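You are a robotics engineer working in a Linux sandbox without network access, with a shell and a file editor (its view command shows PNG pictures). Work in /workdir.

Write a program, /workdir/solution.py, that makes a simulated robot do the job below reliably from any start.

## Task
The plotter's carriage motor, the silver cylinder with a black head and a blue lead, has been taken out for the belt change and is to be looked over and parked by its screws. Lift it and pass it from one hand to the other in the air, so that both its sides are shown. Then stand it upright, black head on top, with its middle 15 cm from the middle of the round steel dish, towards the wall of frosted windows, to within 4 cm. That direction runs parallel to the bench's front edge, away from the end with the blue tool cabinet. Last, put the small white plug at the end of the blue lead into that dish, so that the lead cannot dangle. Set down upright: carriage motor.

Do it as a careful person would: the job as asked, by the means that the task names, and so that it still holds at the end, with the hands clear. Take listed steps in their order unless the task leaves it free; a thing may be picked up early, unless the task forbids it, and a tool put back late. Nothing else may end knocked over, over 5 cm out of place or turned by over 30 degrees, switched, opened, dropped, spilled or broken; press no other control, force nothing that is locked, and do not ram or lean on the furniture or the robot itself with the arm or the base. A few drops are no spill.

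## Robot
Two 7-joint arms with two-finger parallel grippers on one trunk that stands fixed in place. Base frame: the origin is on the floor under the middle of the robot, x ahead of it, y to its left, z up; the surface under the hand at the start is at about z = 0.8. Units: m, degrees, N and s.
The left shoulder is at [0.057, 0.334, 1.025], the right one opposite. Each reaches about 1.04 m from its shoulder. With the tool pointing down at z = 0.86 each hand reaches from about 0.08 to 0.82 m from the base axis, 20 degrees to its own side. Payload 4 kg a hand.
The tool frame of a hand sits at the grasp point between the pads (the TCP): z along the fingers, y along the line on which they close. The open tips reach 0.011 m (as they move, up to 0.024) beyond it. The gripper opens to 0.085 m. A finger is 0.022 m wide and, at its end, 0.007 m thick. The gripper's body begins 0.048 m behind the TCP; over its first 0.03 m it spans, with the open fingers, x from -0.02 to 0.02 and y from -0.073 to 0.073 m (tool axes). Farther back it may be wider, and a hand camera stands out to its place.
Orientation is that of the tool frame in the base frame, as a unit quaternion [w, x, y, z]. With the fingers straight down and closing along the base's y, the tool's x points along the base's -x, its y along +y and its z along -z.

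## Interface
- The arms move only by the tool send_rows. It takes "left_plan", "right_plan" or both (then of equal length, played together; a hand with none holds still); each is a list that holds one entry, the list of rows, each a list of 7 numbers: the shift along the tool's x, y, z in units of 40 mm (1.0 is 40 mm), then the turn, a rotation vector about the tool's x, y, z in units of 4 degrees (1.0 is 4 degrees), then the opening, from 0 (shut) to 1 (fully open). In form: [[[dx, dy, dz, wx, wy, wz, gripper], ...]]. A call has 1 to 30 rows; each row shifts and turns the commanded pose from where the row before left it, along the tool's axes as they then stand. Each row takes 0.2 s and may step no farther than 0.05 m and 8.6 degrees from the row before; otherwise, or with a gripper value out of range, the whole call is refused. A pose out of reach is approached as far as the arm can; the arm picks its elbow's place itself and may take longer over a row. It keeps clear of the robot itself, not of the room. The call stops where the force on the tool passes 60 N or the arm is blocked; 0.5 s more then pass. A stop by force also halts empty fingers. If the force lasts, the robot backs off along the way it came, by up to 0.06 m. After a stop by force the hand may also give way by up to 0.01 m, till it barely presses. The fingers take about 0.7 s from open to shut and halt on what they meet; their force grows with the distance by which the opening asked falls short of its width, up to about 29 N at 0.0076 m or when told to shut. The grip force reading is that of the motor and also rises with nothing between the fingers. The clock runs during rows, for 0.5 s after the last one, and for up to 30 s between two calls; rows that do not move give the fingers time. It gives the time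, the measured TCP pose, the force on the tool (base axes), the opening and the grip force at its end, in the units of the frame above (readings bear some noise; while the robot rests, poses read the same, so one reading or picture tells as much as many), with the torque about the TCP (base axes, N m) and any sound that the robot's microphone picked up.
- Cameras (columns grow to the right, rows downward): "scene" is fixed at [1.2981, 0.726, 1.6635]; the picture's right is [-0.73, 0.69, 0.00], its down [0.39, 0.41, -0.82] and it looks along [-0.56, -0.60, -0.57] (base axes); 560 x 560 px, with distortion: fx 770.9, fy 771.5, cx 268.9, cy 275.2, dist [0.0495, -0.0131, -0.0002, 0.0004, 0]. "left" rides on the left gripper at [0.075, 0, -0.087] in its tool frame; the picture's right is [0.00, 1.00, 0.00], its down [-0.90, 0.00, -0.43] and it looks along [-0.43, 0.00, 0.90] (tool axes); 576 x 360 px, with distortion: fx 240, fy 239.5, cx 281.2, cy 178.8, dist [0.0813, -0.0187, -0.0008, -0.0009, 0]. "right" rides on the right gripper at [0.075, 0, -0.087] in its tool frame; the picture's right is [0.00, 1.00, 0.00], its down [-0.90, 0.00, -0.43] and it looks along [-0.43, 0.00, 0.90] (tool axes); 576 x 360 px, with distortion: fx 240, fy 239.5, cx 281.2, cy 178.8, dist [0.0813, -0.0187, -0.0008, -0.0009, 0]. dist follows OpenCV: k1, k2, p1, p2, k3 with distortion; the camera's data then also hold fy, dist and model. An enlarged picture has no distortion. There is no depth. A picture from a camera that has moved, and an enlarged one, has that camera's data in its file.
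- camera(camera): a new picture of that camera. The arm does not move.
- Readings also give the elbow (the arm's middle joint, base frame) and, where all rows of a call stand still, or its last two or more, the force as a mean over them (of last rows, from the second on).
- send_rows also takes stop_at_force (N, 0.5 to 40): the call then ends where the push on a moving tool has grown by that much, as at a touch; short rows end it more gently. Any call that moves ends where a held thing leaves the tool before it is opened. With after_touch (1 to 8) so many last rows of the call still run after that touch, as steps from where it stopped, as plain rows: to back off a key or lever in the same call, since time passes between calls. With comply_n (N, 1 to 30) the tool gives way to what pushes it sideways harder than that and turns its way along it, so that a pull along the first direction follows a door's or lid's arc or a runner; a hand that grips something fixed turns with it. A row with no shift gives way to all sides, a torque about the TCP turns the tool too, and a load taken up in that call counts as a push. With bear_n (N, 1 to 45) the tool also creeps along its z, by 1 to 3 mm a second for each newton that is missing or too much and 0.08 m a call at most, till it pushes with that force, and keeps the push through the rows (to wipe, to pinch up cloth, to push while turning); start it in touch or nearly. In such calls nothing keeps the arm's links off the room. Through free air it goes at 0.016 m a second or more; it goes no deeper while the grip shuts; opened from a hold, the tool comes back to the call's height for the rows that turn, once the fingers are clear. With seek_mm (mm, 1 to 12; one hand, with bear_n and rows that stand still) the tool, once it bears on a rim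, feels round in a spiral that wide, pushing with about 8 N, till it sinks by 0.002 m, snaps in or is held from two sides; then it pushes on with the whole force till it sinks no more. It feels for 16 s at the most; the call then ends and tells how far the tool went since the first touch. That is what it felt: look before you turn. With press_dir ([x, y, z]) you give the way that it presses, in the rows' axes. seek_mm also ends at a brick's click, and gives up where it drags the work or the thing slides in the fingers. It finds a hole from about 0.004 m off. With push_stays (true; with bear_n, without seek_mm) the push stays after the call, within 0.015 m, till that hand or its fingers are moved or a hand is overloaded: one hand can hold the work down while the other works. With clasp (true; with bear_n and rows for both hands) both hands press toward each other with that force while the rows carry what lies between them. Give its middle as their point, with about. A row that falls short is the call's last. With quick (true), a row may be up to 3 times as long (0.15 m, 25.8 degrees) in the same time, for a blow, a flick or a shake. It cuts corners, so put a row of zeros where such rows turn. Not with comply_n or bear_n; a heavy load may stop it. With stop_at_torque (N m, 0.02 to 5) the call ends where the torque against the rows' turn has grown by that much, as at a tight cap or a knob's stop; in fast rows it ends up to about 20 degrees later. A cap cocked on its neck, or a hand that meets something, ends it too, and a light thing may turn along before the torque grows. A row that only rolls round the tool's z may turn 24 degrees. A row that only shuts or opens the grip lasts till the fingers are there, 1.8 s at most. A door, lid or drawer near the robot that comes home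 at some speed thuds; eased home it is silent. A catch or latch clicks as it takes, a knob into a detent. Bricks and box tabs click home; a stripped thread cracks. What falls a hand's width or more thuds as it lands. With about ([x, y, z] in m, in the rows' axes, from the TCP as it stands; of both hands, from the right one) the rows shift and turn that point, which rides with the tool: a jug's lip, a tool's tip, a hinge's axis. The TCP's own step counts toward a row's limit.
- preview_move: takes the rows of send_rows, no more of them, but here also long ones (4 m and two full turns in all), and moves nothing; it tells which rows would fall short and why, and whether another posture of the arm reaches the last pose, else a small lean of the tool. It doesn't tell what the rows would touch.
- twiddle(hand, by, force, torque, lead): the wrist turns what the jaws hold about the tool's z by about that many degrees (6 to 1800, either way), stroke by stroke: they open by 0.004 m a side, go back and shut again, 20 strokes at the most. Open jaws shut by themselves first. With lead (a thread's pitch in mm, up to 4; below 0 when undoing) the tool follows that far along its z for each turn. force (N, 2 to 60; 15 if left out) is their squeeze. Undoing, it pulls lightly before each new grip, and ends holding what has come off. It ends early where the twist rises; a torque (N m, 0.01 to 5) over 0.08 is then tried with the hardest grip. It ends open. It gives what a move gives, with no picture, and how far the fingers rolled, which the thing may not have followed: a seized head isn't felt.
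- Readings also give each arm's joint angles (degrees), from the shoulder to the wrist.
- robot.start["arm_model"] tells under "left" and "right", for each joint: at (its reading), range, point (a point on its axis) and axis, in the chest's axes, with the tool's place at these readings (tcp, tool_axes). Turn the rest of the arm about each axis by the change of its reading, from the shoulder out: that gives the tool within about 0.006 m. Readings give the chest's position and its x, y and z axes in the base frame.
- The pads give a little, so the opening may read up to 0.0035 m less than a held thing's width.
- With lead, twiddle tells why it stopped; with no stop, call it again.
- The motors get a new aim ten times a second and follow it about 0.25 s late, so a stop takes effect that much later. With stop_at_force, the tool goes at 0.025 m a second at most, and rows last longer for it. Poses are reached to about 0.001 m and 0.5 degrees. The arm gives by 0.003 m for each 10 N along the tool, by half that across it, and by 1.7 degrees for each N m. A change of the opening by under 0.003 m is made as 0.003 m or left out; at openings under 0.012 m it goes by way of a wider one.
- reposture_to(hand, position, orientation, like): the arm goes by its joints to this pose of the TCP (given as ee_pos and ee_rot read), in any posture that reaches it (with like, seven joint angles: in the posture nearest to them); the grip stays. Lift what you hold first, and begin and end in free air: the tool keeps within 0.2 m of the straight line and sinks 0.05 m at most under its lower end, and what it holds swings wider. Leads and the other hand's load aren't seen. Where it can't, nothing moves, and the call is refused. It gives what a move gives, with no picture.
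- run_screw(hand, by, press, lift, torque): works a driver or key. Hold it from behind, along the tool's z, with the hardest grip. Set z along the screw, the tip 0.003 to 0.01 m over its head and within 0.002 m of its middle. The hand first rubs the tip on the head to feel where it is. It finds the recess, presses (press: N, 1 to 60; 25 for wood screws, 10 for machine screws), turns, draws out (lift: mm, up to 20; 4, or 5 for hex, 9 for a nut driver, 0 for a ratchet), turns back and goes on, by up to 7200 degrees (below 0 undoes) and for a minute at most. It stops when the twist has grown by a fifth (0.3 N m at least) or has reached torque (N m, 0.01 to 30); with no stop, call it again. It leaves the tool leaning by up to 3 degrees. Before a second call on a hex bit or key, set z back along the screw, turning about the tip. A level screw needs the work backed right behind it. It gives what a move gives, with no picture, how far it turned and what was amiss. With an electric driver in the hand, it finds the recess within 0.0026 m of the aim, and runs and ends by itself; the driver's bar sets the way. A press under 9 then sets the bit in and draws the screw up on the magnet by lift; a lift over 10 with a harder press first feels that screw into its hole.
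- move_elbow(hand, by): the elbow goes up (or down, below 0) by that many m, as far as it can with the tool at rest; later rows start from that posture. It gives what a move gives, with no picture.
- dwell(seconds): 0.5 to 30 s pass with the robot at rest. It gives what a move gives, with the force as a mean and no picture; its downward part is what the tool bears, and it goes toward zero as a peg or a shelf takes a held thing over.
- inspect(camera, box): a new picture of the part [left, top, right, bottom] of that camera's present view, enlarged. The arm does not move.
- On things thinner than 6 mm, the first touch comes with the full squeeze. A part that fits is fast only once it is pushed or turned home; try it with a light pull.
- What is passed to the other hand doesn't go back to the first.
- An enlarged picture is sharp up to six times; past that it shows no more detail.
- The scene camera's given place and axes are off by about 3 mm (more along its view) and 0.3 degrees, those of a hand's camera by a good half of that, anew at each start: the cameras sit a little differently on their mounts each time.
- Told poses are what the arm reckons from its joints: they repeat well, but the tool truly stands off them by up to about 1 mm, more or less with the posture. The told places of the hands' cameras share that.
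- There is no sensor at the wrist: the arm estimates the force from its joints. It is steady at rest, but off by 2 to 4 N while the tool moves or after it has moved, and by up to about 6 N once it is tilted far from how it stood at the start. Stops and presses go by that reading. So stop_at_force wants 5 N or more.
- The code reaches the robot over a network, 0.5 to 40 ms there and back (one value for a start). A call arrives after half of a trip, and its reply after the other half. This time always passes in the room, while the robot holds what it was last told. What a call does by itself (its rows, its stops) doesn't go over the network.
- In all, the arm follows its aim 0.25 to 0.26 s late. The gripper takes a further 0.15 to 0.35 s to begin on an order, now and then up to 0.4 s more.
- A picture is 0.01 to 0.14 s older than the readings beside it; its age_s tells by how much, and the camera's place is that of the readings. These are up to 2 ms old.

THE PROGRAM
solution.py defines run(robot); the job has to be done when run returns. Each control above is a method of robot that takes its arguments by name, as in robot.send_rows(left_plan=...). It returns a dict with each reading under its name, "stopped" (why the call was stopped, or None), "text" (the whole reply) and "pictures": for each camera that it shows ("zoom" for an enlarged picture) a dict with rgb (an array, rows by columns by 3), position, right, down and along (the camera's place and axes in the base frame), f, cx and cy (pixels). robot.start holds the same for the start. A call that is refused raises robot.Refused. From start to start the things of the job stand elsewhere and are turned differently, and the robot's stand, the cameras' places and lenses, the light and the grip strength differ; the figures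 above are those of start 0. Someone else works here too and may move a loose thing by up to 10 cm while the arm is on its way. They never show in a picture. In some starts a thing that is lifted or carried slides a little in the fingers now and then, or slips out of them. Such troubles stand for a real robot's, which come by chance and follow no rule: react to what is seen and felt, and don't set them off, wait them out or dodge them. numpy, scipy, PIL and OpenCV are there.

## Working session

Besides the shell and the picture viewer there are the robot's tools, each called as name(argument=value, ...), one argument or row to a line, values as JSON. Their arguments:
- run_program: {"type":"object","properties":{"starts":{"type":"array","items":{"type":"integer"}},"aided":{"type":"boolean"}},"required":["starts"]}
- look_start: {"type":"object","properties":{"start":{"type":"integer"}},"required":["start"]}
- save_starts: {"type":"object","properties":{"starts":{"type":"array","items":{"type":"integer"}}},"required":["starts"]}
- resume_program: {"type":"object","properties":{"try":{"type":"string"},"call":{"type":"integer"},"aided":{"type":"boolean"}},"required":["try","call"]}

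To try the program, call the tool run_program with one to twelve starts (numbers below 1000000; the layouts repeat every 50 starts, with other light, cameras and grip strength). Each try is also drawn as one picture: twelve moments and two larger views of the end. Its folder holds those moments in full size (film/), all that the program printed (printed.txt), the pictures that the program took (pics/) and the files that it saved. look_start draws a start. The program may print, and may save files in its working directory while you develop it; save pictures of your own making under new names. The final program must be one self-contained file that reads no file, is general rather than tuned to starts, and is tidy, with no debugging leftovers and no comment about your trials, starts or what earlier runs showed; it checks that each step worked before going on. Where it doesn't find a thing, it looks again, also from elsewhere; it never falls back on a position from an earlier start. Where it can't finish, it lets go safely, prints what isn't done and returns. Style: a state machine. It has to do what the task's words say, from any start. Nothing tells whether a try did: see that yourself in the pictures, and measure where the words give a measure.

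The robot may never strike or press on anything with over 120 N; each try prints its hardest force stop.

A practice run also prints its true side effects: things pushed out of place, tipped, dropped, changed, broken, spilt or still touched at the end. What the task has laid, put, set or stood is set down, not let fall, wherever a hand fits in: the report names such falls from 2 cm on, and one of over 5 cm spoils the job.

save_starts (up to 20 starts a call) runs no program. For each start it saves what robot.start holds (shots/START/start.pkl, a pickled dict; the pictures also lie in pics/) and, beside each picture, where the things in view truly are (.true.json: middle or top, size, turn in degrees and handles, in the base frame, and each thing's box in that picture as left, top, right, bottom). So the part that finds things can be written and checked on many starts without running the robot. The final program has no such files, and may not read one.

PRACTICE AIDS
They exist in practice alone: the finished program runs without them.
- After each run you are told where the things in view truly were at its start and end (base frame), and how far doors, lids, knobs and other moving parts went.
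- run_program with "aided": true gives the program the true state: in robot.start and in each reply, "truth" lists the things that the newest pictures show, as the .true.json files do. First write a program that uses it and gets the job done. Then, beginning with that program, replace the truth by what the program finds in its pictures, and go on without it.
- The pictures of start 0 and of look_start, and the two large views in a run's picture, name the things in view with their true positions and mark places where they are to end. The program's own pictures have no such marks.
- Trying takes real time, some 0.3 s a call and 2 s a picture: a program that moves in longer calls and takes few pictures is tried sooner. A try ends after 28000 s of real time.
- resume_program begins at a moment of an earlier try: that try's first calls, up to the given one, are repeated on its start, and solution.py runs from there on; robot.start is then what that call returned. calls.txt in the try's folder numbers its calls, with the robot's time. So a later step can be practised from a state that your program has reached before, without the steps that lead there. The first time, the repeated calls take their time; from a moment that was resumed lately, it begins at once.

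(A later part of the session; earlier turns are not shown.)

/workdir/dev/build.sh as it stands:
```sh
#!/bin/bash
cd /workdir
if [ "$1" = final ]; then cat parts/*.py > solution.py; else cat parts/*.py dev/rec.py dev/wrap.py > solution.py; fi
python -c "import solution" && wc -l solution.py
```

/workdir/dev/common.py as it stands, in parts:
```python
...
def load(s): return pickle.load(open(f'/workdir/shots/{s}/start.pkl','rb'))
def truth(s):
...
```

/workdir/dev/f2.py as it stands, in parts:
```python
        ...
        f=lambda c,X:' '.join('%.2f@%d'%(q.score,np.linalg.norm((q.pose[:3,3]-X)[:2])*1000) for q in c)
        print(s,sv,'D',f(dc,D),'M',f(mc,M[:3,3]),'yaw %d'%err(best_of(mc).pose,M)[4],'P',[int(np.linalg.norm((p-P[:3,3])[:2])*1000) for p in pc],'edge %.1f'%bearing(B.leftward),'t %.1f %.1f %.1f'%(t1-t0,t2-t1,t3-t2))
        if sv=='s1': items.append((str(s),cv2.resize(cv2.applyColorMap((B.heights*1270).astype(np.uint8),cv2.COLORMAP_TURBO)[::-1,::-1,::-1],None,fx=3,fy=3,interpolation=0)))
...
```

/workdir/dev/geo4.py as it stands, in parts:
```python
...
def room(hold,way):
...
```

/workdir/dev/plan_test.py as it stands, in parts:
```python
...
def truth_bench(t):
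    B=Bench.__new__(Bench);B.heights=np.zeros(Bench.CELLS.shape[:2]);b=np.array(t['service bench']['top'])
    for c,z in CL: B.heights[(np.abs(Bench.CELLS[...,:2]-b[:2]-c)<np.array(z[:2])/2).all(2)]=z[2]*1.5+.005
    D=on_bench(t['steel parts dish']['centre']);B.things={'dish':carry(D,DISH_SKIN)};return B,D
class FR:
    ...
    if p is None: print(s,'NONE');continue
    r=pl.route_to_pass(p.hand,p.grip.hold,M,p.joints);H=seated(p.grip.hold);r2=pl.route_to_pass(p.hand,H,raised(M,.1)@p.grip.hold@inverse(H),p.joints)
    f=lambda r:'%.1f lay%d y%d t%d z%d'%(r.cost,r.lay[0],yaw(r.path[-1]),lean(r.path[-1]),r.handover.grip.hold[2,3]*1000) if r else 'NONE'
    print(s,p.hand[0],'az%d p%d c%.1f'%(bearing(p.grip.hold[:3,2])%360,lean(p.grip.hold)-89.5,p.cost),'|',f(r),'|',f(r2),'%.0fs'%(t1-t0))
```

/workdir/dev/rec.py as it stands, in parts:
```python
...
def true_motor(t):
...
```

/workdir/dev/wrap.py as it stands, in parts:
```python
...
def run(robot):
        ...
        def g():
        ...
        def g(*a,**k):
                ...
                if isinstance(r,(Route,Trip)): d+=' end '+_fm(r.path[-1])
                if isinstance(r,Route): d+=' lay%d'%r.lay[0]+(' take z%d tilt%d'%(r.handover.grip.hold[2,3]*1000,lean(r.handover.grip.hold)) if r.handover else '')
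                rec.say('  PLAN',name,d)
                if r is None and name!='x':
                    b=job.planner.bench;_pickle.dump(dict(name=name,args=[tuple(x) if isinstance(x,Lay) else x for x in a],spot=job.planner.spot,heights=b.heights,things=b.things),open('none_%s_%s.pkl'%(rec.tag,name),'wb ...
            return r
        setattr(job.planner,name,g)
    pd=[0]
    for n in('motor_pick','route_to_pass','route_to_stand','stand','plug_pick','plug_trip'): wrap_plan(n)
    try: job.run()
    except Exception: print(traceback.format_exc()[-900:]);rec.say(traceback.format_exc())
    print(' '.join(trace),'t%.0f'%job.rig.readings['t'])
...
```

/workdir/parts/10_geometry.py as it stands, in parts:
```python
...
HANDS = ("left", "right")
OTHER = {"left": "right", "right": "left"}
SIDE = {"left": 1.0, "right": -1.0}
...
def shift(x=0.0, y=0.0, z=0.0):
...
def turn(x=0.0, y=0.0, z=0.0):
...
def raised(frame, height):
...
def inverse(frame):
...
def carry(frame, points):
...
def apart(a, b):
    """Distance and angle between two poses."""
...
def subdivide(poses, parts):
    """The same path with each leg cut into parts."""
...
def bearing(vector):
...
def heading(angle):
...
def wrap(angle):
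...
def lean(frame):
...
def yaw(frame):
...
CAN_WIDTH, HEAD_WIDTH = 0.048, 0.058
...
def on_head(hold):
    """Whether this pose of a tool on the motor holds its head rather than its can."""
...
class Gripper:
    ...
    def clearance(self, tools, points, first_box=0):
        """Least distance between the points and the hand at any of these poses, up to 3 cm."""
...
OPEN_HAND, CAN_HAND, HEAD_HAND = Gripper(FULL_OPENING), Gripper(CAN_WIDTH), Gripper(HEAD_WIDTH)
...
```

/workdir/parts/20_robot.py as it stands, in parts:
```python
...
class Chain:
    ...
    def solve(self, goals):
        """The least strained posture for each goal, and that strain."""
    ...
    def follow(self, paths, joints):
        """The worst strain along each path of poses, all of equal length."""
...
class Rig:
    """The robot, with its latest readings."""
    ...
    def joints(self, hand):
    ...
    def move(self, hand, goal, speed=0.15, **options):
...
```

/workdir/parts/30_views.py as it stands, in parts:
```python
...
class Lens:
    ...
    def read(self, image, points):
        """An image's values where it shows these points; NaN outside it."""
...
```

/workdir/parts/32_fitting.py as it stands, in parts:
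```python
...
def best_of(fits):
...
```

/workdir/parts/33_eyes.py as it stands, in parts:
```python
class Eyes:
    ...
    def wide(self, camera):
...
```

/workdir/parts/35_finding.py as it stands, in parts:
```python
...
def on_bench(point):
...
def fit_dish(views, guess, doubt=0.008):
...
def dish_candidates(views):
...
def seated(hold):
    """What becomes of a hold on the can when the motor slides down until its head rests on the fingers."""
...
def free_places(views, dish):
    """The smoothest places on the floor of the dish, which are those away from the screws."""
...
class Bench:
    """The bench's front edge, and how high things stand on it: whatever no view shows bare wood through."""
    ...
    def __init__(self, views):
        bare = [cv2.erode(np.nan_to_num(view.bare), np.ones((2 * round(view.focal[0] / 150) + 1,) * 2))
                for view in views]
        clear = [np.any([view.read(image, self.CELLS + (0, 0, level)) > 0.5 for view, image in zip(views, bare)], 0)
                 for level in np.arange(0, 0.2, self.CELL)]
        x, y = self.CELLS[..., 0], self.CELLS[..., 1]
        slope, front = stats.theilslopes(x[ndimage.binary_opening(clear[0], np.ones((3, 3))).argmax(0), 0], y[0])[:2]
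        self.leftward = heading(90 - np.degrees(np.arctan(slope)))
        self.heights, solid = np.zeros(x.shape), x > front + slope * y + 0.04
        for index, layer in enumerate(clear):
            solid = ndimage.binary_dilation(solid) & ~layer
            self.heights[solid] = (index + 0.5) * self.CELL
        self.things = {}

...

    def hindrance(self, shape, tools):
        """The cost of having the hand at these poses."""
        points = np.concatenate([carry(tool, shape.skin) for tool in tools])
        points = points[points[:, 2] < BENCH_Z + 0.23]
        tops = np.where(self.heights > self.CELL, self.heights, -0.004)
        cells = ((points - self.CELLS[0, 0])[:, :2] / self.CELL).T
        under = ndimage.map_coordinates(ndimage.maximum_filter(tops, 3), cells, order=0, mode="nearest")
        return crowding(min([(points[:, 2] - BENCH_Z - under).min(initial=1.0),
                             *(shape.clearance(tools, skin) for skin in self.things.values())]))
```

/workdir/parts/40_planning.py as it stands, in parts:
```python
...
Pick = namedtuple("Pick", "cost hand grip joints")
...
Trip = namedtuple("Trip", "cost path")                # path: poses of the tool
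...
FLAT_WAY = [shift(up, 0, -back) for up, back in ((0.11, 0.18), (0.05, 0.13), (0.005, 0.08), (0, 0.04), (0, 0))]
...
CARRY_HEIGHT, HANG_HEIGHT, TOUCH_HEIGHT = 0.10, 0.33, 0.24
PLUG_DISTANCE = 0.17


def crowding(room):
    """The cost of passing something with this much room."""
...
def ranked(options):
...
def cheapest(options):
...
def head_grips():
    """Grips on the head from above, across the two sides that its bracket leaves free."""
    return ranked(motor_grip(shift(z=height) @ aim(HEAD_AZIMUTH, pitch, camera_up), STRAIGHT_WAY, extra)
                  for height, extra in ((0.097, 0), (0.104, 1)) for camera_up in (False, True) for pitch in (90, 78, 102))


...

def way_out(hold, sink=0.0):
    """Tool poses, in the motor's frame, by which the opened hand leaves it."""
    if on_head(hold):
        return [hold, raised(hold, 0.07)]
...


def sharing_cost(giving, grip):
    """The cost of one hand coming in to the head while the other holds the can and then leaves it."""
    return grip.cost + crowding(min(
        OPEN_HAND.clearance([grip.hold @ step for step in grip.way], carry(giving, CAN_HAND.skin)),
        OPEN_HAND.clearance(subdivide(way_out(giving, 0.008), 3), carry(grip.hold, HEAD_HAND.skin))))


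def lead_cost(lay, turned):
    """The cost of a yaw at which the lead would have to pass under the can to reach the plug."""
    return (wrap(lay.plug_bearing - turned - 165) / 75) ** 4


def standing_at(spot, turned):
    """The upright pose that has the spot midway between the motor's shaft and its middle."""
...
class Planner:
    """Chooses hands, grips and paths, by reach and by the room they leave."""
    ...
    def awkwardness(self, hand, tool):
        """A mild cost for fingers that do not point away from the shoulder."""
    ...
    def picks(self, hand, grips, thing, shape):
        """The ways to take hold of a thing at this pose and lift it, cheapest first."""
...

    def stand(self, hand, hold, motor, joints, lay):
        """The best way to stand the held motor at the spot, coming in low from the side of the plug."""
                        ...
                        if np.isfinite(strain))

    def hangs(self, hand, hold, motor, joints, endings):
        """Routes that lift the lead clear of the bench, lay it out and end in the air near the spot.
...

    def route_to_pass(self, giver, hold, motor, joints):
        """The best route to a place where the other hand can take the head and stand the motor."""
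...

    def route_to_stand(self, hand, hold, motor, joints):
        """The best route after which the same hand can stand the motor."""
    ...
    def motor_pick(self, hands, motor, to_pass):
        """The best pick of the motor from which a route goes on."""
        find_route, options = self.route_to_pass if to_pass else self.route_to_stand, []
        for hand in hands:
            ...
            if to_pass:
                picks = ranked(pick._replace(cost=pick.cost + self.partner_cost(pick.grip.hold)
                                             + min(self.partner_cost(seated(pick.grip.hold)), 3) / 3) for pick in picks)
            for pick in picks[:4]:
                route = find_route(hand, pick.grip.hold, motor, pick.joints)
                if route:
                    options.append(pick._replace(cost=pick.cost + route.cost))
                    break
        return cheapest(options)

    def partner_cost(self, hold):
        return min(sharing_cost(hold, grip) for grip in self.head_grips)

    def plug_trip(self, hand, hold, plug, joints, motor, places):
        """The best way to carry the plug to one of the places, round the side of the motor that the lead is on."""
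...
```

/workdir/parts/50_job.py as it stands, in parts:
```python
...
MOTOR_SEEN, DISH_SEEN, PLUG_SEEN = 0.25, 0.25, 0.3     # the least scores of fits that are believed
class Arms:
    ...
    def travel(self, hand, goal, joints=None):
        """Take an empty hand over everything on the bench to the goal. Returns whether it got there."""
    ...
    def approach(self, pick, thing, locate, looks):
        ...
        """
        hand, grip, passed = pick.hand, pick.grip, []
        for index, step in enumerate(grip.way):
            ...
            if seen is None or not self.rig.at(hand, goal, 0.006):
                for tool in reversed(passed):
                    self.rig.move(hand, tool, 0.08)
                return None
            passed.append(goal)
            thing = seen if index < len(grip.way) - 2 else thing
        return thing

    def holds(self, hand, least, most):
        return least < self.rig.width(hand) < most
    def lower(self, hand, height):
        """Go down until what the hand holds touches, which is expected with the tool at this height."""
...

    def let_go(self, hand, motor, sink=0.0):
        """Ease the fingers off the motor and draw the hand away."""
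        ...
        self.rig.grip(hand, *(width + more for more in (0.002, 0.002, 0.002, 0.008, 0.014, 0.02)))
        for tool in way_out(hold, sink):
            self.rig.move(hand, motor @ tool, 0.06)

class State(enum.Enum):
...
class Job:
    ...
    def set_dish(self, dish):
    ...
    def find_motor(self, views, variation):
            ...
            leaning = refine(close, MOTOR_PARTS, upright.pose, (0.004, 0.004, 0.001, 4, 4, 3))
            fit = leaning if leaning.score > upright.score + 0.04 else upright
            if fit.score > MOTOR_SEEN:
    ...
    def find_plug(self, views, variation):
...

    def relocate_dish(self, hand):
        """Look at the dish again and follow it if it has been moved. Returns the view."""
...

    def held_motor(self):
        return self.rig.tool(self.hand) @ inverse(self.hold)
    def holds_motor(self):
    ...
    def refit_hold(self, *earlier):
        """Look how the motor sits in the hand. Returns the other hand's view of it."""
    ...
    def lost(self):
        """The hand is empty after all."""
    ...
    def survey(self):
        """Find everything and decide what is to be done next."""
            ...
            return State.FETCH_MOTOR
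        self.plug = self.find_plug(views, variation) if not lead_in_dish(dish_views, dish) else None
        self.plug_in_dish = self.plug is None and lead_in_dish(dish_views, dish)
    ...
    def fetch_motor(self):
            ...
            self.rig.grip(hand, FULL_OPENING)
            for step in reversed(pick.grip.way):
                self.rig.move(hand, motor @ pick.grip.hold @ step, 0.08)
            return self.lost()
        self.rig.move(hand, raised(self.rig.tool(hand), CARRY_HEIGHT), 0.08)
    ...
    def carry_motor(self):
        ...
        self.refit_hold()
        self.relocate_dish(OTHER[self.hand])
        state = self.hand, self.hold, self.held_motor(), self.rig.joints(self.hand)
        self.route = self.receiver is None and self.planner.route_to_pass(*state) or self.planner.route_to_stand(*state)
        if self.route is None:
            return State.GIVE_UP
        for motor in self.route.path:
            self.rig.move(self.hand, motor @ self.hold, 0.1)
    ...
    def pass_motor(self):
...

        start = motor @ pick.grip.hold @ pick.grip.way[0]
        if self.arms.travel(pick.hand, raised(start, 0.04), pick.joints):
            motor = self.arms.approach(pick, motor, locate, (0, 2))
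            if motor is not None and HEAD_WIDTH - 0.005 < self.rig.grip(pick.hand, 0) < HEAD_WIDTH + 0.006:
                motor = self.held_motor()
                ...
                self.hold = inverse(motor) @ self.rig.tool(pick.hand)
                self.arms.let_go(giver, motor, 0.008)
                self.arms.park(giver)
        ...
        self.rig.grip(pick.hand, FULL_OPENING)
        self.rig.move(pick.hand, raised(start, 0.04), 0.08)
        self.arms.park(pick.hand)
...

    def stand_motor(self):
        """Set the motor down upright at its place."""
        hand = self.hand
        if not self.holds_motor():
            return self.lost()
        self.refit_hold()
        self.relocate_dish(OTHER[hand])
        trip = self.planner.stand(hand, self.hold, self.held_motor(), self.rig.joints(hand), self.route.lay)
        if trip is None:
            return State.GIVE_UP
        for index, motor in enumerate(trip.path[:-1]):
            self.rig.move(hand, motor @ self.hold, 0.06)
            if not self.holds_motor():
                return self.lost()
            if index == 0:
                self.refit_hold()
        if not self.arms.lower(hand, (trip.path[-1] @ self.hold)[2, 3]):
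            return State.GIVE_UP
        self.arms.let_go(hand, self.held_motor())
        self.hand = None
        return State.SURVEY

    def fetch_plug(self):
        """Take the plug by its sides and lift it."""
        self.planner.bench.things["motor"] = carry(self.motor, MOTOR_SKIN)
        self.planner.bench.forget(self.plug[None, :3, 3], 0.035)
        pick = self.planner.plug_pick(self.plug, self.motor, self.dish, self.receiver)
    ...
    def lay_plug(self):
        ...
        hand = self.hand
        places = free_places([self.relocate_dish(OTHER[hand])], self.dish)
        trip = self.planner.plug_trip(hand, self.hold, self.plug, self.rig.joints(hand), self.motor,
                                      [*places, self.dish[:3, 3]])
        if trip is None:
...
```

```bash
cd /workdir && python - <<'E'
def sub(f,*pairs):
    s=open(f).read()
    for a,b in pairs:
        assert s.count(a)==1,(f,a,s.count(a))
        s=s.replace(a,b)
    open(f,'w').write(s)
open('dev/sub.py','w').write('''def sub(f,*pairs):
    f='/workdir/'+f;s=open(f).read()
    for a,b in pairs:
        assert s.count(a)==1,(f,a,s.count(a))
        s=s.replace(a,b)
    open(f,'w').write(s)
def between(f,a,b,new):
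    f='/workdir/'+f;s=open(f).read();i=s.index(a);j=s.index(b,i) if b else len(s)
    open(f,'w').write(s[:i]+new+s[j:])
''')
import sys;sys.path.insert(0,'dev')
from sub import *
sub('parts/35_finding.py',('''        bare = [cv2.erode(np.nan_to_num(view.bare), np.ones((2 * round(view.focal[0] / 150) + 1,) * 2))
                for view in views]
''','''        bare = [cv2.erode(cv2.dilate(np.nan_to_num(view.bare), np.ones((5, 5))),
                          np.ones((2 * round(view.focal[0] / 200) + 5,) * 2)) for view in views]
'''))
sub('parts/40_planning.py',('(0.104, 1))','(0.107, 1))'))
between('parts/40_planning.py','def sharing_cost','def lead_cost','''def sharing_cost(giving, grip):
    """The cost of one hand coming in to its grip while the other holds the can and then leaves it."""
    giver, taker = carry(giving, CAN_HAND.skin), HEAD_HAND if on_head(grip.hold) else CAN_HAND
    return grip.cost + crowding(min(
        OPEN_HAND.clearance([grip.hold @ step for step in grip.way[1:]], giver),
        taker.clearance([grip.hold], giver) + 0.003,
        OPEN_HAND.clearance(subdivide(way_out(giving, SINK), 2), carry(grip.hold, taker.skin))))


''')
between('parts/40_planning.py','    def route_to_pass','    def route_to_stand','''    def taking_grips(self, hold):
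        """The grips left to the other hand: on the head, or on the can where the motor has slid down."""
        low = [grip._replace(cost=grip.cost + 0.7) for grip in self.can_grips
               if grip.way is FLAT_WAY and grip.hold[2, 3] < hold[2, 3] - 0.022 and grip.hold[:3, 2] @ hold[:3, 2] < 0.2]
        return ranked(grip._replace(cost=sharing_cost(hold, grip)) for grip in self.head_grips + low)

    def route_to_pass(self, giver, hold, motor, joints):
        """The best route to a place where the other hand can take the motor and from where it can stand it."""
        taker, grips = OTHER[giver], self.taking_grips(hold)
        routes = self.hangs(giver, hold, motor, joints, ((0.05, 0), (0, 0), (0.03, 12), (0, 22))) if grips else []
        offers = ranked(route._replace(cost=route.cost + grip.cost + self.awkwardness(taker, route.path[-1] @ grip.hold),
                                       handover=Pick(0, taker, grip, None)) for route in routes[:40] for grip in grips)[:240]
        if not offers:
            return None
        chain = self.chains[taker]
        ways = np.array([[offer.path[-1] @ offer.handover.grip.hold @ step for step in offer.handover.grip.way[::2]]
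                         for offer in offers])
        postures, _ = chain.solve(ways[:, 0])
        offers = ranked(offer._replace(cost=offer.cost + strain, handover=offer.handover._replace(joints=posture))
                        for offer, posture, strain in zip(offers, postures, chain.follow(ways, postures)))
        options, tried = [], Counter()
        for offer in offers:
            tried[id(offer.handover.grip)] += 1
            if tried[id(offer.handover.grip)] <= 2 and len(options) < 6:
                stand = self.stand(taker, offer.handover.grip.hold, offer.path[-1], offer.handover.joints, offer.lay)
                options += [offer._replace(cost=offer.cost + stand.cost)] if stand else []
        return cheapest(options)

''')
sub('parts/40_planning.py',('''                picks = ranked(pick._replace(cost=pick.cost + self.partner_cost(pick.grip.hold)
                                             + min(self.partner_cost(seated(pick.grip.hold)), 3) / 3) for pick in picks)
''','''                picks = ranked(pick._replace(cost=pick.cost + min(sharing_cost(pick.grip.hold, grip)
                                                                  for grip in self.head_grips)) for pick in picks)
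'''),('''    def partner_cost(self, hold):
        return min(sharing_cost(hold, grip) for grip in self.head_grips)

''',''),('PLUG_DISTANCE = 0.17\n','PLUG_DISTANCE = 0.17\nSINK = 0.008                                          # how far a hand sinks to get clear of the head\n'))
between('parts/50_job.py','    def relocate_dish','    def held_motor','''    def relocate_dish(self):
        """Follow the dish if it has been moved since the survey."""
        views = [self.eyes.wide(camera) for camera in ("scene", *HANDS)]
        fit = best_of(fit for fit in dish_candidates(views) if 0.015 < apart(fit.pose, self.dish)[0] < 0.15)
        if fit.score > max(DISH_SEEN, fit_dish(views, self.dish, 0.002).score + 0.12):
            self.set_dish(fit.pose)

''')
sub('parts/50_job.py',('''        self.relocate_dish(OTHER[self.hand])
''',''),('self.relocate_dish(OTHER[hand])\n        trip','self.relocate_dish()\n        trip'),
('''        places = free_places([self.relocate_dish(OTHER[hand])], self.dish)
''','''        self.relocate_dish()
'''),('''[*places, self.dish[:3, 3]])''','''carry(self.dish, self.places))'''),
('''        self.plug = self.find_plug(''','''        self.places = carry(inverse(dish), [*free_places(dish_views, dish), dish[:3, 3]])
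        self.plug = self.find_plug('''),
('leaning.score > upright.score + 0.04 else','leaning.score > upright.score + 0.04 and lean(leaning.pose) > 3 else'),
('self.arms.let_go(giver, motor, 0.008)','self.arms.let_go(giver, motor, SINK)'),
('''        start = motor @ pick.grip.hold @ pick.grip.way[0]
        if self.arms.travel(pick.hand, raised(start, 0.04), pick.joints):
''','''        beside = shift(0, SIDE[pick.hand] * 0.10, 0.04) @ motor @ pick.grip.hold @ pick.grip.way[0]
        width = HEAD_WIDTH if on_head(pick.grip.hold) else CAN_WIDTH
        if self.arms.travel(pick.hand, beside, pick.joints):
'''),('HEAD_WIDTH - 0.005 < self.rig.grip(pick.hand, 0) < HEAD_WIDTH + 0.006','abs(self.rig.grip(pick.hand, 0) - width) < 0.005'),
('self.rig.move(pick.hand, raised(start, 0.04), 0.08)','self.arms.back_out(pick, self.held_motor())'),
('''            for step in reversed(pick.grip.way):
                self.rig.move(hand, motor @ pick.grip.hold @ step, 0.08)
''','''            self.arms.back_out(pick, motor)
'''),
('''                for tool in reversed(passed):
                    self.rig.move(hand, tool, 0.08)
                return None
            passed.append(goal)
''','''                self.back_out(pick, thing)
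                return None
'''),('hand, grip, passed = pick.hand, pick.grip, []','hand, grip = pick.hand, pick.grip'),
('''    def holds(self, hand, least''','''    def back_out(self, pick, thing):
        """Leave by the way that the hand came, from wherever it has got to."""
        way = [thing @ pick.grip.hold @ step for step in pick.grip.way]
        reached = np.argmin([apart(self.rig.tool(pick.hand), tool)[0] for tool in way])
        for tool in reversed(way[:reached]):
            self.rig.move(pick.hand, tool, 0.08)

    def holds(self, hand, least'''))
sub('dev/plan_test.py',("r.handover.grip.hold[2,3]*1000)","r.handover.grip.hold[2,3]*1000)"))
E
cd dev; export OMP_NUM_THREADS=1 OPENBLAS_NUM_THREADS=1; (python plan_test.py $(seq 0 19) > /tmp/a.txt 2>&1 &  python plan_test.py $(seq 20 39) > /tmp/b.txt 2>&1; wait; cat /tmp/a.txt /tmp/b.txt | tail -40 | awk '{print $1,$2,$3,$5,"|",$12,$13,$16,$17}' | paste - - )
```

```text
0 l az199 c0.9 | | NONE  	1 r az40 c0.6 | | 1.9 t0 z107
2 l az199 c1.1 | | NONE  	3 r az9 c2.3 | | NONE  
4 r az89 c0.7 | | NONE  	5 r az270 c1.8 | | 2.2 t0 z107
6 r az190 c1.5 | | 3.0 t0 z38	7 l az100 c0.6 | | NONE  
8 l az270 c2.6 | | 3.1 t0 z34	9 r az29 c1.0 | | 12.2 t21 z38
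10 r az0 c2.0 | | NONE  	11 l az130 c1.2 | | NONE  
12 l az199 c0.9 | | NONE  	13 l az9 c1.3 | | NONE  
14 r az0 c2.1 | | 5.3 t0 z34	15 l az70 c0.6 | | 1.8 t11 z107
16 r az9 c1.5 | | 5.5 t0 z38	17 r az199 c1.3 | | 6.9 t0 z38
18 r az80 c0.8 | | 2.1 t0 z107	19 r az210 c2.3 | | 2.6 t0 z107
20 l az40 c0.9 | | 2.7 t0 z107	21 l az119 c0.8 | | NONE  
22 r az199 c0.7 | | 3.1 t0 z38	23 l az190 c1.7 | | NONE  
24 l az199 c1.1 | | NONE  	25 r az50 c0.8 | | 2.3 t0 z107
26 r az9 c1.5 | | NONE  	27 r az100 c0.6 | | NONE  
28 r az199 c0.8 | | NONE  	29 r az9 c1.6 | | 5.5 t0 z38
30 l az270 c2.6 | | 3.1 t0 z34	31 l az100 c0.8 | | NONE  
32 r az199 c1.3 | | NONE  	33 l az119 c0.9 | | NONE  
34 l az89 c0.6 | | NONE  	35 l az199 c1.9 | | NONE  
36 r az100 c0.7 | | NONE  	37 r az270 c1.9 | | 2.3 t0 z107
38 r az19 c1.2 | | 12.9 t21 z38	39 l az270 c2.5 | | 3.1 t0 z34
```

```bash
cd /workdir && python - <<'E'
import sys;sys.path.insert(0,'dev')
from sub import *
sub('parts/40_planning.py',('(0.107, 1))','(0.102, 1))'))
between('parts/40_planning.py','def sharing_cost','def lead_cost','''def sharing_cost(giving, grip):
    """The cost of one hand coming in to the head while the other holds the can and then leaves it."""
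    giver = carry(giving, CAN_HAND.skin)
    return grip.cost + crowding(min(
        OPEN_HAND.clearance([grip.hold @ step for step in grip.way[1:]], giver),
        HEAD_HAND.clearance([grip.hold], giver),
        OPEN_HAND.clearance(subdivide(way_out(giving), 2), carry(grip.hold, HEAD_HAND.skin))))


''')
between('parts/40_planning.py','def way_out','def sharing_cost','''def way_out(hold):
    """Tool poses, in the motor's frame, by which the opened hand leaves it."""
    return [hold, raised(hold, 0.07) if on_head(hold) else shift(*-0.10 * heading(bearing(hold[:3, 2]))) @ hold]


''')
between('parts/40_planning.py','    def taking_grips','    def route_to_stand','''    def route_to_pass(self, giver, hold, motor, joints):
        """The best route to a place where the other hand can take the head and from where it can stand the motor."""
        taker, options = OTHER[giver], []
        grips = ranked(grip._replace(cost=sharing_cost(hold, grip)) for grip in self.head_grips)[:6]
        routes = self.hangs(giver, hold, motor, joints, ((0.05, 0), (0, 0), (0.03, 12), (0, 22)))[:40] if grips else []
        for grip in grips if routes else []:
            postures, strains = self.chains[taker].solve([route.path[-1] @ grip.hold @ grip.way[0] for route in routes])
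            offers = ranked(route._replace(cost=route.cost + grip.cost + strain, handover=Pick(0, taker, grip, posture))
                            for route, posture, strain in zip(routes, postures, strains))
            for offer in offers[:2]:
                stand = self.stand(taker, grip.hold, offer.path[-1], offer.handover.joints, offer.lay)
                options.append(stand and offer._replace(cost=offer.cost + stand.cost))
        return cheapest(options)

''')
sub('parts/40_planning.py',('SINK = 0.008                                          # how far a hand sinks to get clear of the head\n',''))
sub('parts/50_job.py',('self.arms.let_go(giver, motor, SINK)','self.arms.let_go(giver, motor)'),('def let_go(self, hand, motor, sink=0.0)','def let_go(self, hand, motor)'),
('''        for tool in way_out(hold, sink):
            self.rig.move(hand, motor @ tool, 0.06)''','''        self.rig.move(hand, motor @ way_out(hold)[-1], 0.06)'''),
('''        width = HEAD_WIDTH if on_head(pick.grip.hold) else CAN_WIDTH
''',''),('abs(self.rig.grip(pick.hand, 0) - width) < 0.005','abs(self.rig.grip(pick.hand, 0) - HEAD_WIDTH) < 0.005'))
between('dev/plan_test.py','    r=pl.route_to_pass(p.hand,p.grip',None,'''    H=seated(p.grip.hold);Ms=raised(M,.1)@p.grip.hold@inverse(H);r=pl.route_to_pass(p.hand,H,Ms,p.joints);r2=pl.route_to_stand(p.hand,H,Ms,p.joints);q=None
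    if r2:
        st=pl.stand(p.hand,H,r2.path[-1],pl.chains[p.hand].solve([r2.path[-1]@H])[0][0],r2.lay);q=st and pl.motor_pick(HANDS,st.path[-1],True)
    f=lambda r:'%.1f'%r.cost if r else 'NONE'
    print(s,p.hand[0],'az%d'%(bearing(p.grip.hold[:3,2])%360),f(p),'pass',f(r),'stand',f(r2),'repick',f(q),'|')
''')
E
cd dev; export OMP_NUM_THREADS=1 OPENBLAS_NUM_THREADS=1; (python plan_test.py $(seq 0 19) > /tmp/a.txt 2>&1 &  python plan_test.py $(seq 20 39) > /tmp/b.txt 2>&1; wait; cat /tmp/a.txt /tmp/b.txt | tail -40 | paste - - )
```

```text
0 l az199 1.0 pass NONE stand NONE repick NONE |	1 r az50 0.5 pass NONE stand 1.1 repick 0.6 |
2 l az199 1.2 pass NONE stand 1.1 repick 1.0 |	3 r az9 2.3 pass NONE stand 1.0 repick 0.6 |
4 r az89 0.4 pass NONE stand 2.6 repick 0.5 |	5 l az190 1.9 pass NONE stand 1.4 repick 0.6 |
6 r az190 1.6 pass NONE stand 0.8 repick 0.9 |	7 l az110 0.9 pass NONE stand 1.0 repick 0.7 |
8 l az270 2.9 pass NONE stand 2.0 repick 0.6 |	9 r az29 0.8 pass NONE stand 1.1 repick 0.7 |
10 r az0 1.9 pass NONE stand 1.0 repick 0.8 |	11 r az199 1.7 pass NONE stand 1.0 repick 0.9 |
12 l az199 1.0 pass NONE stand 1.0 repick 0.7 |	13 r az50 1.1 pass NONE stand 1.6 repick 0.7 |
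14 l az210 2.1 pass NONE stand 1.2 repick 0.9 |	15 l az70 0.6 pass NONE stand 1.8 repick 0.5 |
16 r az9 1.5 pass NONE stand 1.2 repick 0.7 |	17 r az199 1.1 pass NONE stand NONE repick NONE |
18 r az80 0.7 pass NONE stand 1.7 repick 0.6 |	19 l az199 4.2 pass NONE stand 0.9 repick 0.9 |
20 l az40 0.8 pass NONE stand 1.5 repick 0.4 |	21 l az119 0.9 pass NONE stand 0.8 repick 1.0 |
22 r az199 0.8 pass NONE stand 0.8 repick 0.9 |	23 l az190 1.8 pass NONE stand 1.5 repick 0.5 |
24 l az199 1.2 pass NONE stand 1.2 repick 0.8 |	25 r az50 0.7 pass NONE stand 2.0 repick 0.6 |
26 r az9 1.5 pass NONE stand 1.1 repick 0.9 |	27 l az59 0.7 pass NONE stand 1.8 repick 0.6 |
28 r az199 0.9 pass NONE stand NONE repick NONE |	29 r az9 1.5 pass NONE stand 1.2 repick 0.7 |
30 r az0 2.6 pass NONE stand 1.4 repick 0.6 |	31 l az100 0.9 pass NONE stand 1.1 repick 0.9 |
32 r az199 1.4 pass NONE stand 1.0 repick 1.1 |	33 l az109 1.5 pass NONE stand 0.9 repick 1.5 |
34 l az89 0.7 pass NONE stand 1.3 repick 0.7 |	35 l az199 2.0 pass NONE stand 1.4 repick 0.7 |
36 r az100 0.5 pass NONE stand 3.0 repick 0.5 |	37 r az270 2.2 pass NONE stand 2.0 repick 1.3 |
38 r az19 1.3 pass NONE stand 0.8 repick 0.6 |	39 l az210 2.7 pass NONE stand NONE repick NONE |
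```

```bash
cd /workdir/dev && cat > d3.py <<'E'
from plan_test import *
s=int(sys.argv[1]);rig=Rig(FR(load(s)));t=truth(s);pl=Planner(rig.chains);pl.bench,D=truth_bench(t);pl.spot=D[:3,3]+(0,.15,0);M=true_motor(t)
for h in HANDS:
    for p in pl.picks(h,pl.can_grips,M,OPEN_HAND)[:8]:
        H=p.grip.hold;g=pl.head_grips[0];gv=carry(H,CAN_HAND.skin);r=pl.route_to_pass(h,H,M,p.joints)
        print(h,int(bearing(H[:3,2])%360),int(lean(H)-89.5),'%.1f %.1f'%(p.cost,p.grip.cost),np.array([sharing_cost(H,g) for g in pl.head_grips]),np.array([OPEN_HAND.clearance([g.hold@step for step in g.way[1:]],gv),HEAD_HAND.clearance([g.hold],gv),OPEN_HAND.clearance(subdivide(way_out(H),2),carry(g.hold,HEAD_HAND.skin))])*1000,r and round(r.cost,1))
E
python d3.py 19
```

```text
left 199 18 0.3 0.0 [0.1 0.1 inf inf 0.1 0.1 1.  1.  inf inf 1.  1. ] [13.1 10.  13.8] 3.8
left 190 18 0.3 0.0 [0.8 0.8 inf inf 0.1 0.1 1.8 1.8 inf inf 1.  1. ] [ 4.4  9.2 10.1] 4.6
left 199 12 0.3 0.0 [0.4 0.4 0.5 0.5 0.4 0.4 1.  1.  1.  1.  1.  1. ] [12.6  6.5 14.8] 0.9
left 190 12 0.4 0.0 [0.5 0.5 0.9 0.9 0.5 0.5 1.  1.  1.3 1.3 1.  1. ] [12.2  6.  14.7] 1.4
left 199 27 0.4 0.2 [inf inf inf inf 0.4 0.4 inf inf inf inf 1.2 1.2] [-2.8 -2.8 -0.7] 5.4
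left 190 27 0.4 0.2 [inf inf inf inf inf inf inf inf inf inf inf inf] [-6.6 -6.6 -2.9] None
left 180 27 0.4 0.1 [inf inf inf inf inf inf inf inf inf inf inf inf] [-8.9 -7.8 -8.6] None
left 180 18 0.4 0.0 [inf inf inf inf 0.4 0.4 inf inf inf inf 1.5 1.5] [-0.7  0.9  3.7] 5.6
right 270 12 1.3 0.9 [0.2 0.2 0.5 0.5 0.2 0.2 1.  1.  1.  1.  1.  1. ] [14.3  7.9 13.3] None
right 270 12 1.3 0.9 [0.2 0.2 0.5 0.5 0.2 0.2 1.  1.  1.  1.  1.  1. ] [14.3  7.9 13.3] None
right 210 12 1.3 0.4 [0.2 0.2 0.5 0.5 0.2 0.2 1.  1.  1.  1.  1.  1. ] [14.1  7.9 13.8] 1.3
right 210 18 1.4 0.5 [0.  0.  0.3 0.3 0.  0.  1.  1.  1.2 1.2 1.  1. ] [16.7 11.5 15.2] None
right 210 18 1.4 0.5 [0.  0.  0.3 0.3 0.  0.  1.  1.  1.2 1.2 1.  1. ] [16.7 11.5 15.2] None
right 290 12 1.4 0.8 [0.5 0.5 0.7 0.7 0.5 0.5 1.  1.  1.2 1.2 1.  1. ] [12.1  5.8 15.1] 1.1
right 290 12 1.4 0.8 [0.5 0.5 0.7 0.7 0.5 0.5 1.  1.  1.2 1.2 1.  1. ] [12.1  5.8 15.1] 1.1
right 210 27 1.7 0.9 [inf inf inf inf 0.2 0.2 inf inf inf inf 1.  1. ] [2.6 2.6 4.1] None
```

```bash
cd /workdir && python - <<'E'
import sys;sys.path.insert(0,'dev')
from sub import *
between('parts/40_planning.py','    def stand(','    def hangs','''    def landing(self, hand, hold, motor, joints, ends):
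        """The best way to one of the ends, each a cost, a pose and the bearing from which to come in low."""
        trips = []
        for cost, end, side in ends:
            run_up = shift(*0.03 * heading(side)) @ end
            trips.append(Trip(cost, [raised(run_up, 0.06), raised(run_up, 0.025), raised(end, 0.02), end]))
        paths = [[*subdivide([motor @ hold, trip.path[0] @ hold], 4)[1:], *(trip.path[-1] @ tool for tool in way_out(hold))]
                 for trip in trips]
        trips = ranked(trip._replace(cost=trip.cost + strain) for trip, strain in zip(trips, self.strains(hand, paths, joints)))
        return cheapest(trip._replace(cost=trip.cost + self.bench.hindrance(OPEN_HAND, [trip.path[-1] @ tool for tool in way_out(hold)]))
                        for trip in trips[:60])

    def stand(self, hand, hold, motor, joints, lay):
        """The best way to stand the held motor at the spot."""
        return self.landing(hand, hold, motor, joints, [
            (lead_cost(lay, turned) + (wrap(turned - lay.final_yaw) / 60) ** 2, standing_at(self.spot, turned), lay.plug_bearing)
            for turned in range(0, 360, 15) if lead_cost(lay, turned) < 6])

    def put_down(self, hand, hold, motor, joints):
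        """The best way to stand the held motor on any free place near it."""
        places = [on_bench(motor[:3, 3] + (x, y, 0)) for x in (-0.08, 0, 0.08, 0.16) for y in (-0.16, -0.08, 0, 0.08, 0.16)]
        places = [place for place in places + [on_bench(self.spot)] if self.bench.is_free(place[:3, 3], 0.085)]
        return self.landing(hand, hold, motor, joints, [
            (6 * apart(place, motor)[0] + abs(turned) / 90, place @ turn(z=yaw(motor) + turned), yaw(motor) + turned + 180)
            for place in places for turned in range(-75, 76, 25)]) if places else None

''')
sub('parts/40_planning.py',('''            for pick in picks[:4]:
                route = find_route(hand, pick.grip.hold, motor, pick.joints)
                if route:
                    options.append(pick._replace(cost=pick.cost + route.cost))
                    break
        return cheapest(options)
''','''            candidates += picks[:8]
        for pick in ranked(candidates):
            if not options or pick.cost + 0.8 < cheapest(options).cost:
                route = find_route(pick.hand, pick.grip.hold, motor, pick.joints)
                options += [pick._replace(cost=pick.cost + route.cost)] if route else []
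        return cheapest(options)
'''),('find_route, options = self.route_to_pass if to_pass else self.route_to_stand, []','find_route, candidates, options = self.route_to_pass if to_pass else self.route_to_stand, [], []'))
sub('parts/35_finding.py',('''    def hindrance(''','''    def is_free(self, point, radius):
        """Whether the bench is bare all round the point."""
        near = np.linalg.norm((self.CELLS - point)[..., :2], axis=2) < radius
        others = [np.linalg.norm((skin - point)[:, :2], axis=1).min() for skin in self.things.values()]
        return near.any() and self.top[near].all() and not self.heights[near].any() and min(others, default=1) > radius

    def hindrance('''),('''        self.heights, solid = np.zeros(x.shape), x > front + slope * y + 0.04
''','''        self.top = x > front + slope * y + 0.03
        self.heights, solid = np.zeros(x.shape), ndimage.binary_erosion(self.top, border_value=1)
'''),('not self.heights[near].any()','self.heights[near].max() < self.CELL'))
between('parts/50_job.py','    def stand_motor','    def fetch_plug','''    def stand_motor(self):
        """Set the motor down upright: at its place if there is a route, else wherever there is room."""
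        hand = self.hand
        if not self.holds_motor():
            return self.lost()
        self.refit_hold()
        self.relocate_dish()
        state = hand, self.hold, self.held_motor(), self.rig.joints(hand)
        trip = self.route and self.planner.stand(*state, self.route.lay) or self.planner.put_down(*state)
        if trip is None:
            return State.GIVE_UP
        for index, motor in enumerate(trip.path[:-1]):
            self.rig.move(hand, motor @ self.hold, 0.06)
            if not self.holds_motor():
                return self.lost()
            if index == 0:
                self.refit_hold()
                if apart(self.hold, state[1])[0] > 0.008:
                    return State.STAND_MOTOR
        if not self.arms.lower(hand, (trip.path[-1] @ self.hold)[2, 3]):
            return State.GIVE_UP
        self.arms.let_go(hand, self.held_motor())
        self.hand = None
        return State.SURVEY

''')
sub('parts/50_job.py',('''        if self.route is None:
            return State.GIVE_UP
        for motor''','''        if self.route is None:
            return State.STAND_MOTOR
        for motor'''))
sub('dev/wrap.py',("'stand','plug_pick'","'stand','put_down','plug_pick'"))
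sub('dev/plan_test.py',("B.things={","B.top=Bench.CELLS[...,0]>b[0]-.29;B.things={"),("    f=lambda r:'%.1f'","""    else:
        r2=pl.put_down(p.hand,H,Ms,p.joints);r=pl.put_down(p.hand,H,raised(standing_at(pl.spot+(.05,0,0),yaw(pl.route_to_pass(p.hand,p.grip.hold,M,p.joints).path[-1])),.1),p.joints);print('PUT',end=' ')
    f=lambda r:'%.1f'"""),("f(q),'|')","f(q),'%.0fs |'%(t1-t0))"))
E
cd dev; export OMP_NUM_THREADS=1 OPENBLAS_NUM_THREADS=1; (python plan_test.py 0 5 8 11 17 > /tmp/a.txt 2>&1 &  python plan_test.py 19 28 30 39 > /tmp/b.txt 2>&1; wait; cat /tmp/a.txt /tmp/b.txt | tail -40 ); ./build.sh
```

```text
[(array([[-1.4,  0.2, -0.3,  1.7, -0.9,  1.6,  2. ]]), array([0.])), (array([[-1.4,  0.2, -0.3,  1.7, -0.9,  1.6,  2. ]]), array([0.]))] 131 12
PUT 0 l az199 1.0 pass 1.0 stand 0.8 repick NONE 5s |
5 l az199 1.0 pass NONE stand 1.0 repick 0.7 4s |
8 l az270 2.9 pass NONE stand 2.0 repick 0.6 7s |
11 r az180 1.7 pass NONE stand 0.9 repick 0.7 7s |
PUT 17 r az199 1.1 pass 0.9 stand 1.5 repick NONE 6s |
19 l az199 1.6 pass NONE stand 0.9 repick 0.9 7s |
PUT 28 r az199 0.9 pass 1.0 stand 0.8 repick NONE 6s |
30 r az0 2.6 pass NONE stand 1.4 repick 0.6 7s |
39 l az270 2.7 pass NONE stand 2.0 repick 1.0 7s |
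1416 solution.py
```

run_program(
  starts=[2,4,8,12],
  aided=true,
)

```text
start 2: the program ran to its end; ended at 232 s after 136 calls; force stops 0; side effects: none; picture: runs/011_start2/film.png
truly, at the start (base frame, m): carriage motor middle [0.651, 0.084, 0.859], turned 96.0 degrees; service bench top [0.72, -0.03, 0.8], turned -90.0 degrees; motor lead plug middle [0.819, -0.035, 0.806], turned -84.0 degrees; steel parts dish middle [0.58, -0.18, 0.813], turned -90.0 degrees; tension spring middle [0.611, 0.094, 0.912], turned 96.0 degrees; rear mount screw middle [0.637, 0.058, 0.908], turned 96.0 degrees; right mount screw middle [0.657, 0.093, 0.908], turned 96.0 degrees; motor pulley middle [0.666, 0.076, 0.92], turned to -0.0 degrees (shut 0.0, open 360.0); left mount screw middle [0.674, 0.054, 0.908], turned 96.0 degrees; cover screw middle [0.57, -0.183, 0.807], turned -135.0 degrees; cover screw middle [0.589, -0.158, 0.807], turned -130.0 degrees; cover screw middle [0.59, -0.199, 0.807], turned 100.0 degrees; motor lead middle [0.698, -0.026, 0.803]; sponge middle [0.735, 0.25, 0.816]
truly, at the end (base frame, m): carriage motor middle [0.572, -0.035, 0.859], turned 149.0 degrees; service bench top [0.72, -0.03, 0.8], turned -90.0 degrees; motor lead plug middle [0.609, -0.182, 0.815], turned -133.0 degrees; steel parts dish middle [0.58, -0.18, 0.813], turned -90.0 degrees; star screwdriver middle [0.534, -0.45, 0.813], turned -90.0 degrees; felt oiler middle [0.678, -0.505, 0.807], turned -87.0 degrees
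truly, parts that move: motor pulley turns from 0 (shut) to 360 (open) degrees: -0 at the start, -0 to -0 on the way, 0 at the end; volts dial turns from 0 (shut) to 240 (open) degrees: 0 at the start, 0 to 0 on the way, 0 at the end; tester power switch turns from -12 (shut) to 12 (open) degrees: -12 at the start, -12 to -12 on the way, -12 at the end; middle bench drawer slides from 0 (shut) to 330 (open) mm: 0 at the start, 0 to 0 on the way, 0 at the end; left bench drawer slides from 0 (shut) to 330 (open) mm: 0 at the start, 0 to 0 on the way, 0 at the end; right bench drawer slides from 0 (shut) to 330 (open) mm: 0 at the start, 0 to 0 on the way, 0 at the end
s fm cm pm sm s fp lp s t232

start 4: the program ran to its end; ended at 232 s after 136 calls; force stops 0; side effects: none; picture: runs/011_start4/film.png
truly, at the start (base frame, m): carriage motor middle [0.62, 0.01, 0.859], turned -88.0 degrees; service bench top [0.67, 0.02, 0.8], turned -90.0 degrees; motor lead plug middle [0.46, 0.139, 0.806], turned 92.0 degrees; steel parts dish middle [0.53, -0.13, 0.813], turned -90.0 degrees; left mount screw middle [0.598, 0.041, 0.908], turned -88.0 degrees; motor pulley middle [0.605, 0.019, 0.92], turned to -0.0 degrees (shut 0.0, open 360.0); motor lead middle [0.579, 0.122, 0.803]; rear mount screw middle [0.636, 0.034, 0.908], turned -88.0 degrees; right mount screw middle [0.613, 0.001, 0.908], turned -88.0 degrees; sponge middle [0.685, 0.3, 0.816]; cover screw middle [0.52, -0.133, 0.807], turned -135.0 degrees; cover screw middle [0.54, -0.149, 0.807], turned 100.0 degrees; tension spring middle [0.659, -0.002, 0.912], turned -88.0 degrees; cover screw middle [0.539, -0.108, 0.807], turned -130.0 degrees; star screwdriver middle [0.484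, -0.4, 0.813], turned -90.0 degrees; foam swab middle [0.645, -0.292, 0.806], turned -87.0 degrees
truly, at the end (base frame, m): carriage motor middle [0.533, 0.022, 0.859], turned -14.0 degrees; service bench top [0.67, 0.02, 0.8], turned -90.0 degrees; motor lead plug middle [0.518, -0.108, 0.813], turned -133.0 degrees; steel parts dish middle [0.53, -0.13, 0.813], turned -90.0 degrees; star screwdriver middle [0.484, -0.4, 0.813], turned -90.0 degrees; felt oiler middle [0.628, -0.455, 0.807], turned -87.0 degrees
truly, parts that move: motor pulley turns from 0 (shut) to 360 (open) degrees: -0 at the start, -0 to -0 on the way, -0 at the end; volts dial turns from 0 (shut) to 240 (open) degrees: 0 at the start, 0 to 0 on the way, 0 at the end; middle bench drawer slides from 0 (shut) to 330 (open) mm: 0 at the start, 0 to 0 on the way, 0 at the end; tester power switch turns from -12 (shut) to 12 (open) degrees: -12 at the start, -12 to -12 on the way, -12 at the end; left bench drawer slides from 0 (shut) to 330 (open) mm: 0 at the start, 0 to 0 on the way, 0 at the end
s fm cm pm sm s fp lp s t232

start 8: the program ran to its end; ended at 453 s after 266 calls; force stops 0; side effects: none; picture: runs/011_start8/film.png
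truly, at the start (base frame, m): carriage motor middle [0.853, 0.1, 0.859], turned 70.0 degrees; service bench top [0.77, 0.07, 0.8], turned -90.0 degrees; motor lead plug middle [0.799, 0.175, 0.806], turned 90.0 degrees; steel parts dish middle [0.63, -0.08, 0.813], turned -90.0 degrees; cover screw middle [0.62, -0.083, 0.807], turned -135.0 degrees; cover screw middle [0.64, -0.099, 0.807], turned 100.0 degrees; cover screw middle [0.639, -0.058, 0.807], turned -130.0 degrees; tension spring middle [0.821, 0.126, 0.912], turned 70.0 degrees; sponge middle [0.785, 0.35, 0.816]; rear mount screw middle [0.829, 0.083, 0.908], turned 70.0 degrees; middle bench drawer middle [0.61, 0.07, 0.691], slid to 0.0 (shut 0.0, open 0.33); star screwdriver middle [0.584, -0.35, 0.813], turned -90.0 degrees; right mount screw middle [0.863, 0.105, 0.908], turned 70.0 degrees; left bench drawer middle [0.61, 0.491, 0.691], slid to 0.0 (shut 0.0, open 0.33); motor pulley middle [0.863, 0.085, 0.92], turned to -0.0 degrees (shut 0.0, open 360.0)
truly, at the end (base frame, m): carriage motor middle [0.64, 0.075, 0.859], turned -14.0 degrees; service bench top [0.77, 0.07, 0.8], turned -90.0 degrees; motor lead plug middle [0.62, -0.062, 0.813], turned -14.0 degrees; steel parts dish middle [0.63, -0.08, 0.813], turned -90.0 degrees; star screwdriver middle [0.584, -0.35, 0.813], turned -90.0 degrees
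truly, parts that move: middle bench drawer slides from 0 (shut) to 330 (open) mm: 0 at the start, 0 to 0 on the way, 0 at the end; left bench drawer slides from 0 (shut) to 330 (open) mm: 0 at the start, 0 to 0 on the way, 0 at the end; motor pulley turns from 0 (shut) to 360 (open) degrees: -0 at the start, -0 to -0 on the way, 0 at the end; tester power switch turns from -12 (shut) to 12 (open) degrees: -12 at the start, -12 to -12 on the way, -12 at the end; volts dial turns from 0 (shut) to 240 (open) degrees: 0 at the start, 0 to 0 on the way, 0 at the end; right bench drawer slides from 0 (shut) to 330 (open) mm: 0 at the start, 0 to 0 on the way, 0 at the end
s fm cm pm cm pm cm pm cm sm s fm cm sm s fm cm pm sm s fp lp s t453

start 12: the program ran to its end; ended at 234 s after 138 calls; force stops 0; side effects: none; picture: runs/011_start12/film.png
truly, at the start (base frame, m): carriage motor middle [0.758, -0.033, 0.859], turned 122.0 degrees; service bench top [0.72, 0.02, 0.8], turned -90.0 degrees; motor lead plug middle [0.961, -0.066, 0.806], turned -58.0 degrees; steel parts dish middle [0.58, -0.13, 0.813], turned -90.0 degrees; cover screw middle [0.57, -0.133, 0.807], turned -135.0 degrees; cover screw middle [0.59, -0.149, 0.807], turned 100.0 degrees; star screwdriver middle [0.534, -0.4, 0.813], turned -90.0 degrees; cover screw middle [0.589, -0.108, 0.807], turned -130.0 degrees; foam swab middle [0.695, -0.292, 0.806], turned -87.0 degrees; tension spring middle [0.718, -0.041, 0.912], turned 122.0 degrees; felt oiler middle [0.678, -0.455, 0.807], turned -87.0 degrees; motor pulley middle [0.776, -0.033, 0.92], turned to -0.0 degrees (shut 0.0, open 360.0); right bench drawer middle [0.559, -0.401, 0.691], slid to 0.0 (shut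 0.0, open 0.33); sponge middle [0.735, 0.3, 0.816]
truly, at the end (base frame, m): carriage motor middle [0.571, 0.015, 0.859], turned 149.0 degrees; service bench top [0.72, 0.02, 0.8], turned -90.0 degrees; motor lead plug middle [0.605, -0.131, 0.814], turned 179.0 degrees; steel parts dish middle [0.58, -0.13, 0.813], turned -90.0 degrees; star screwdriver middle [0.534, -0.4, 0.813], turned -90.0 degrees
truly, parts that move: motor pulley turns from 0 (shut) to 360 (open) degrees: -0 at the start, -0 to -0 on the way, -0 at the end; right bench drawer slides from 0 (shut) to 330 (open) mm: 0 at the start, 0 to 0 on the way, 0 at the end; volts dial turns from 0 (shut) to 240 (open) degrees: 0 at the start, 0 to 0 on the way, 0 at the end; tester power switch turns from -12 (shut) to 12 (open) degrees: -12 at the start, -12 to -12 on the way, -12 at the end; middle bench drawer slides from 0 (shut) to 330 (open) mm: 0 at the start, 0 to 0 on the way, 0 at the end
s fm cm pm sm s fp lp s t234
```

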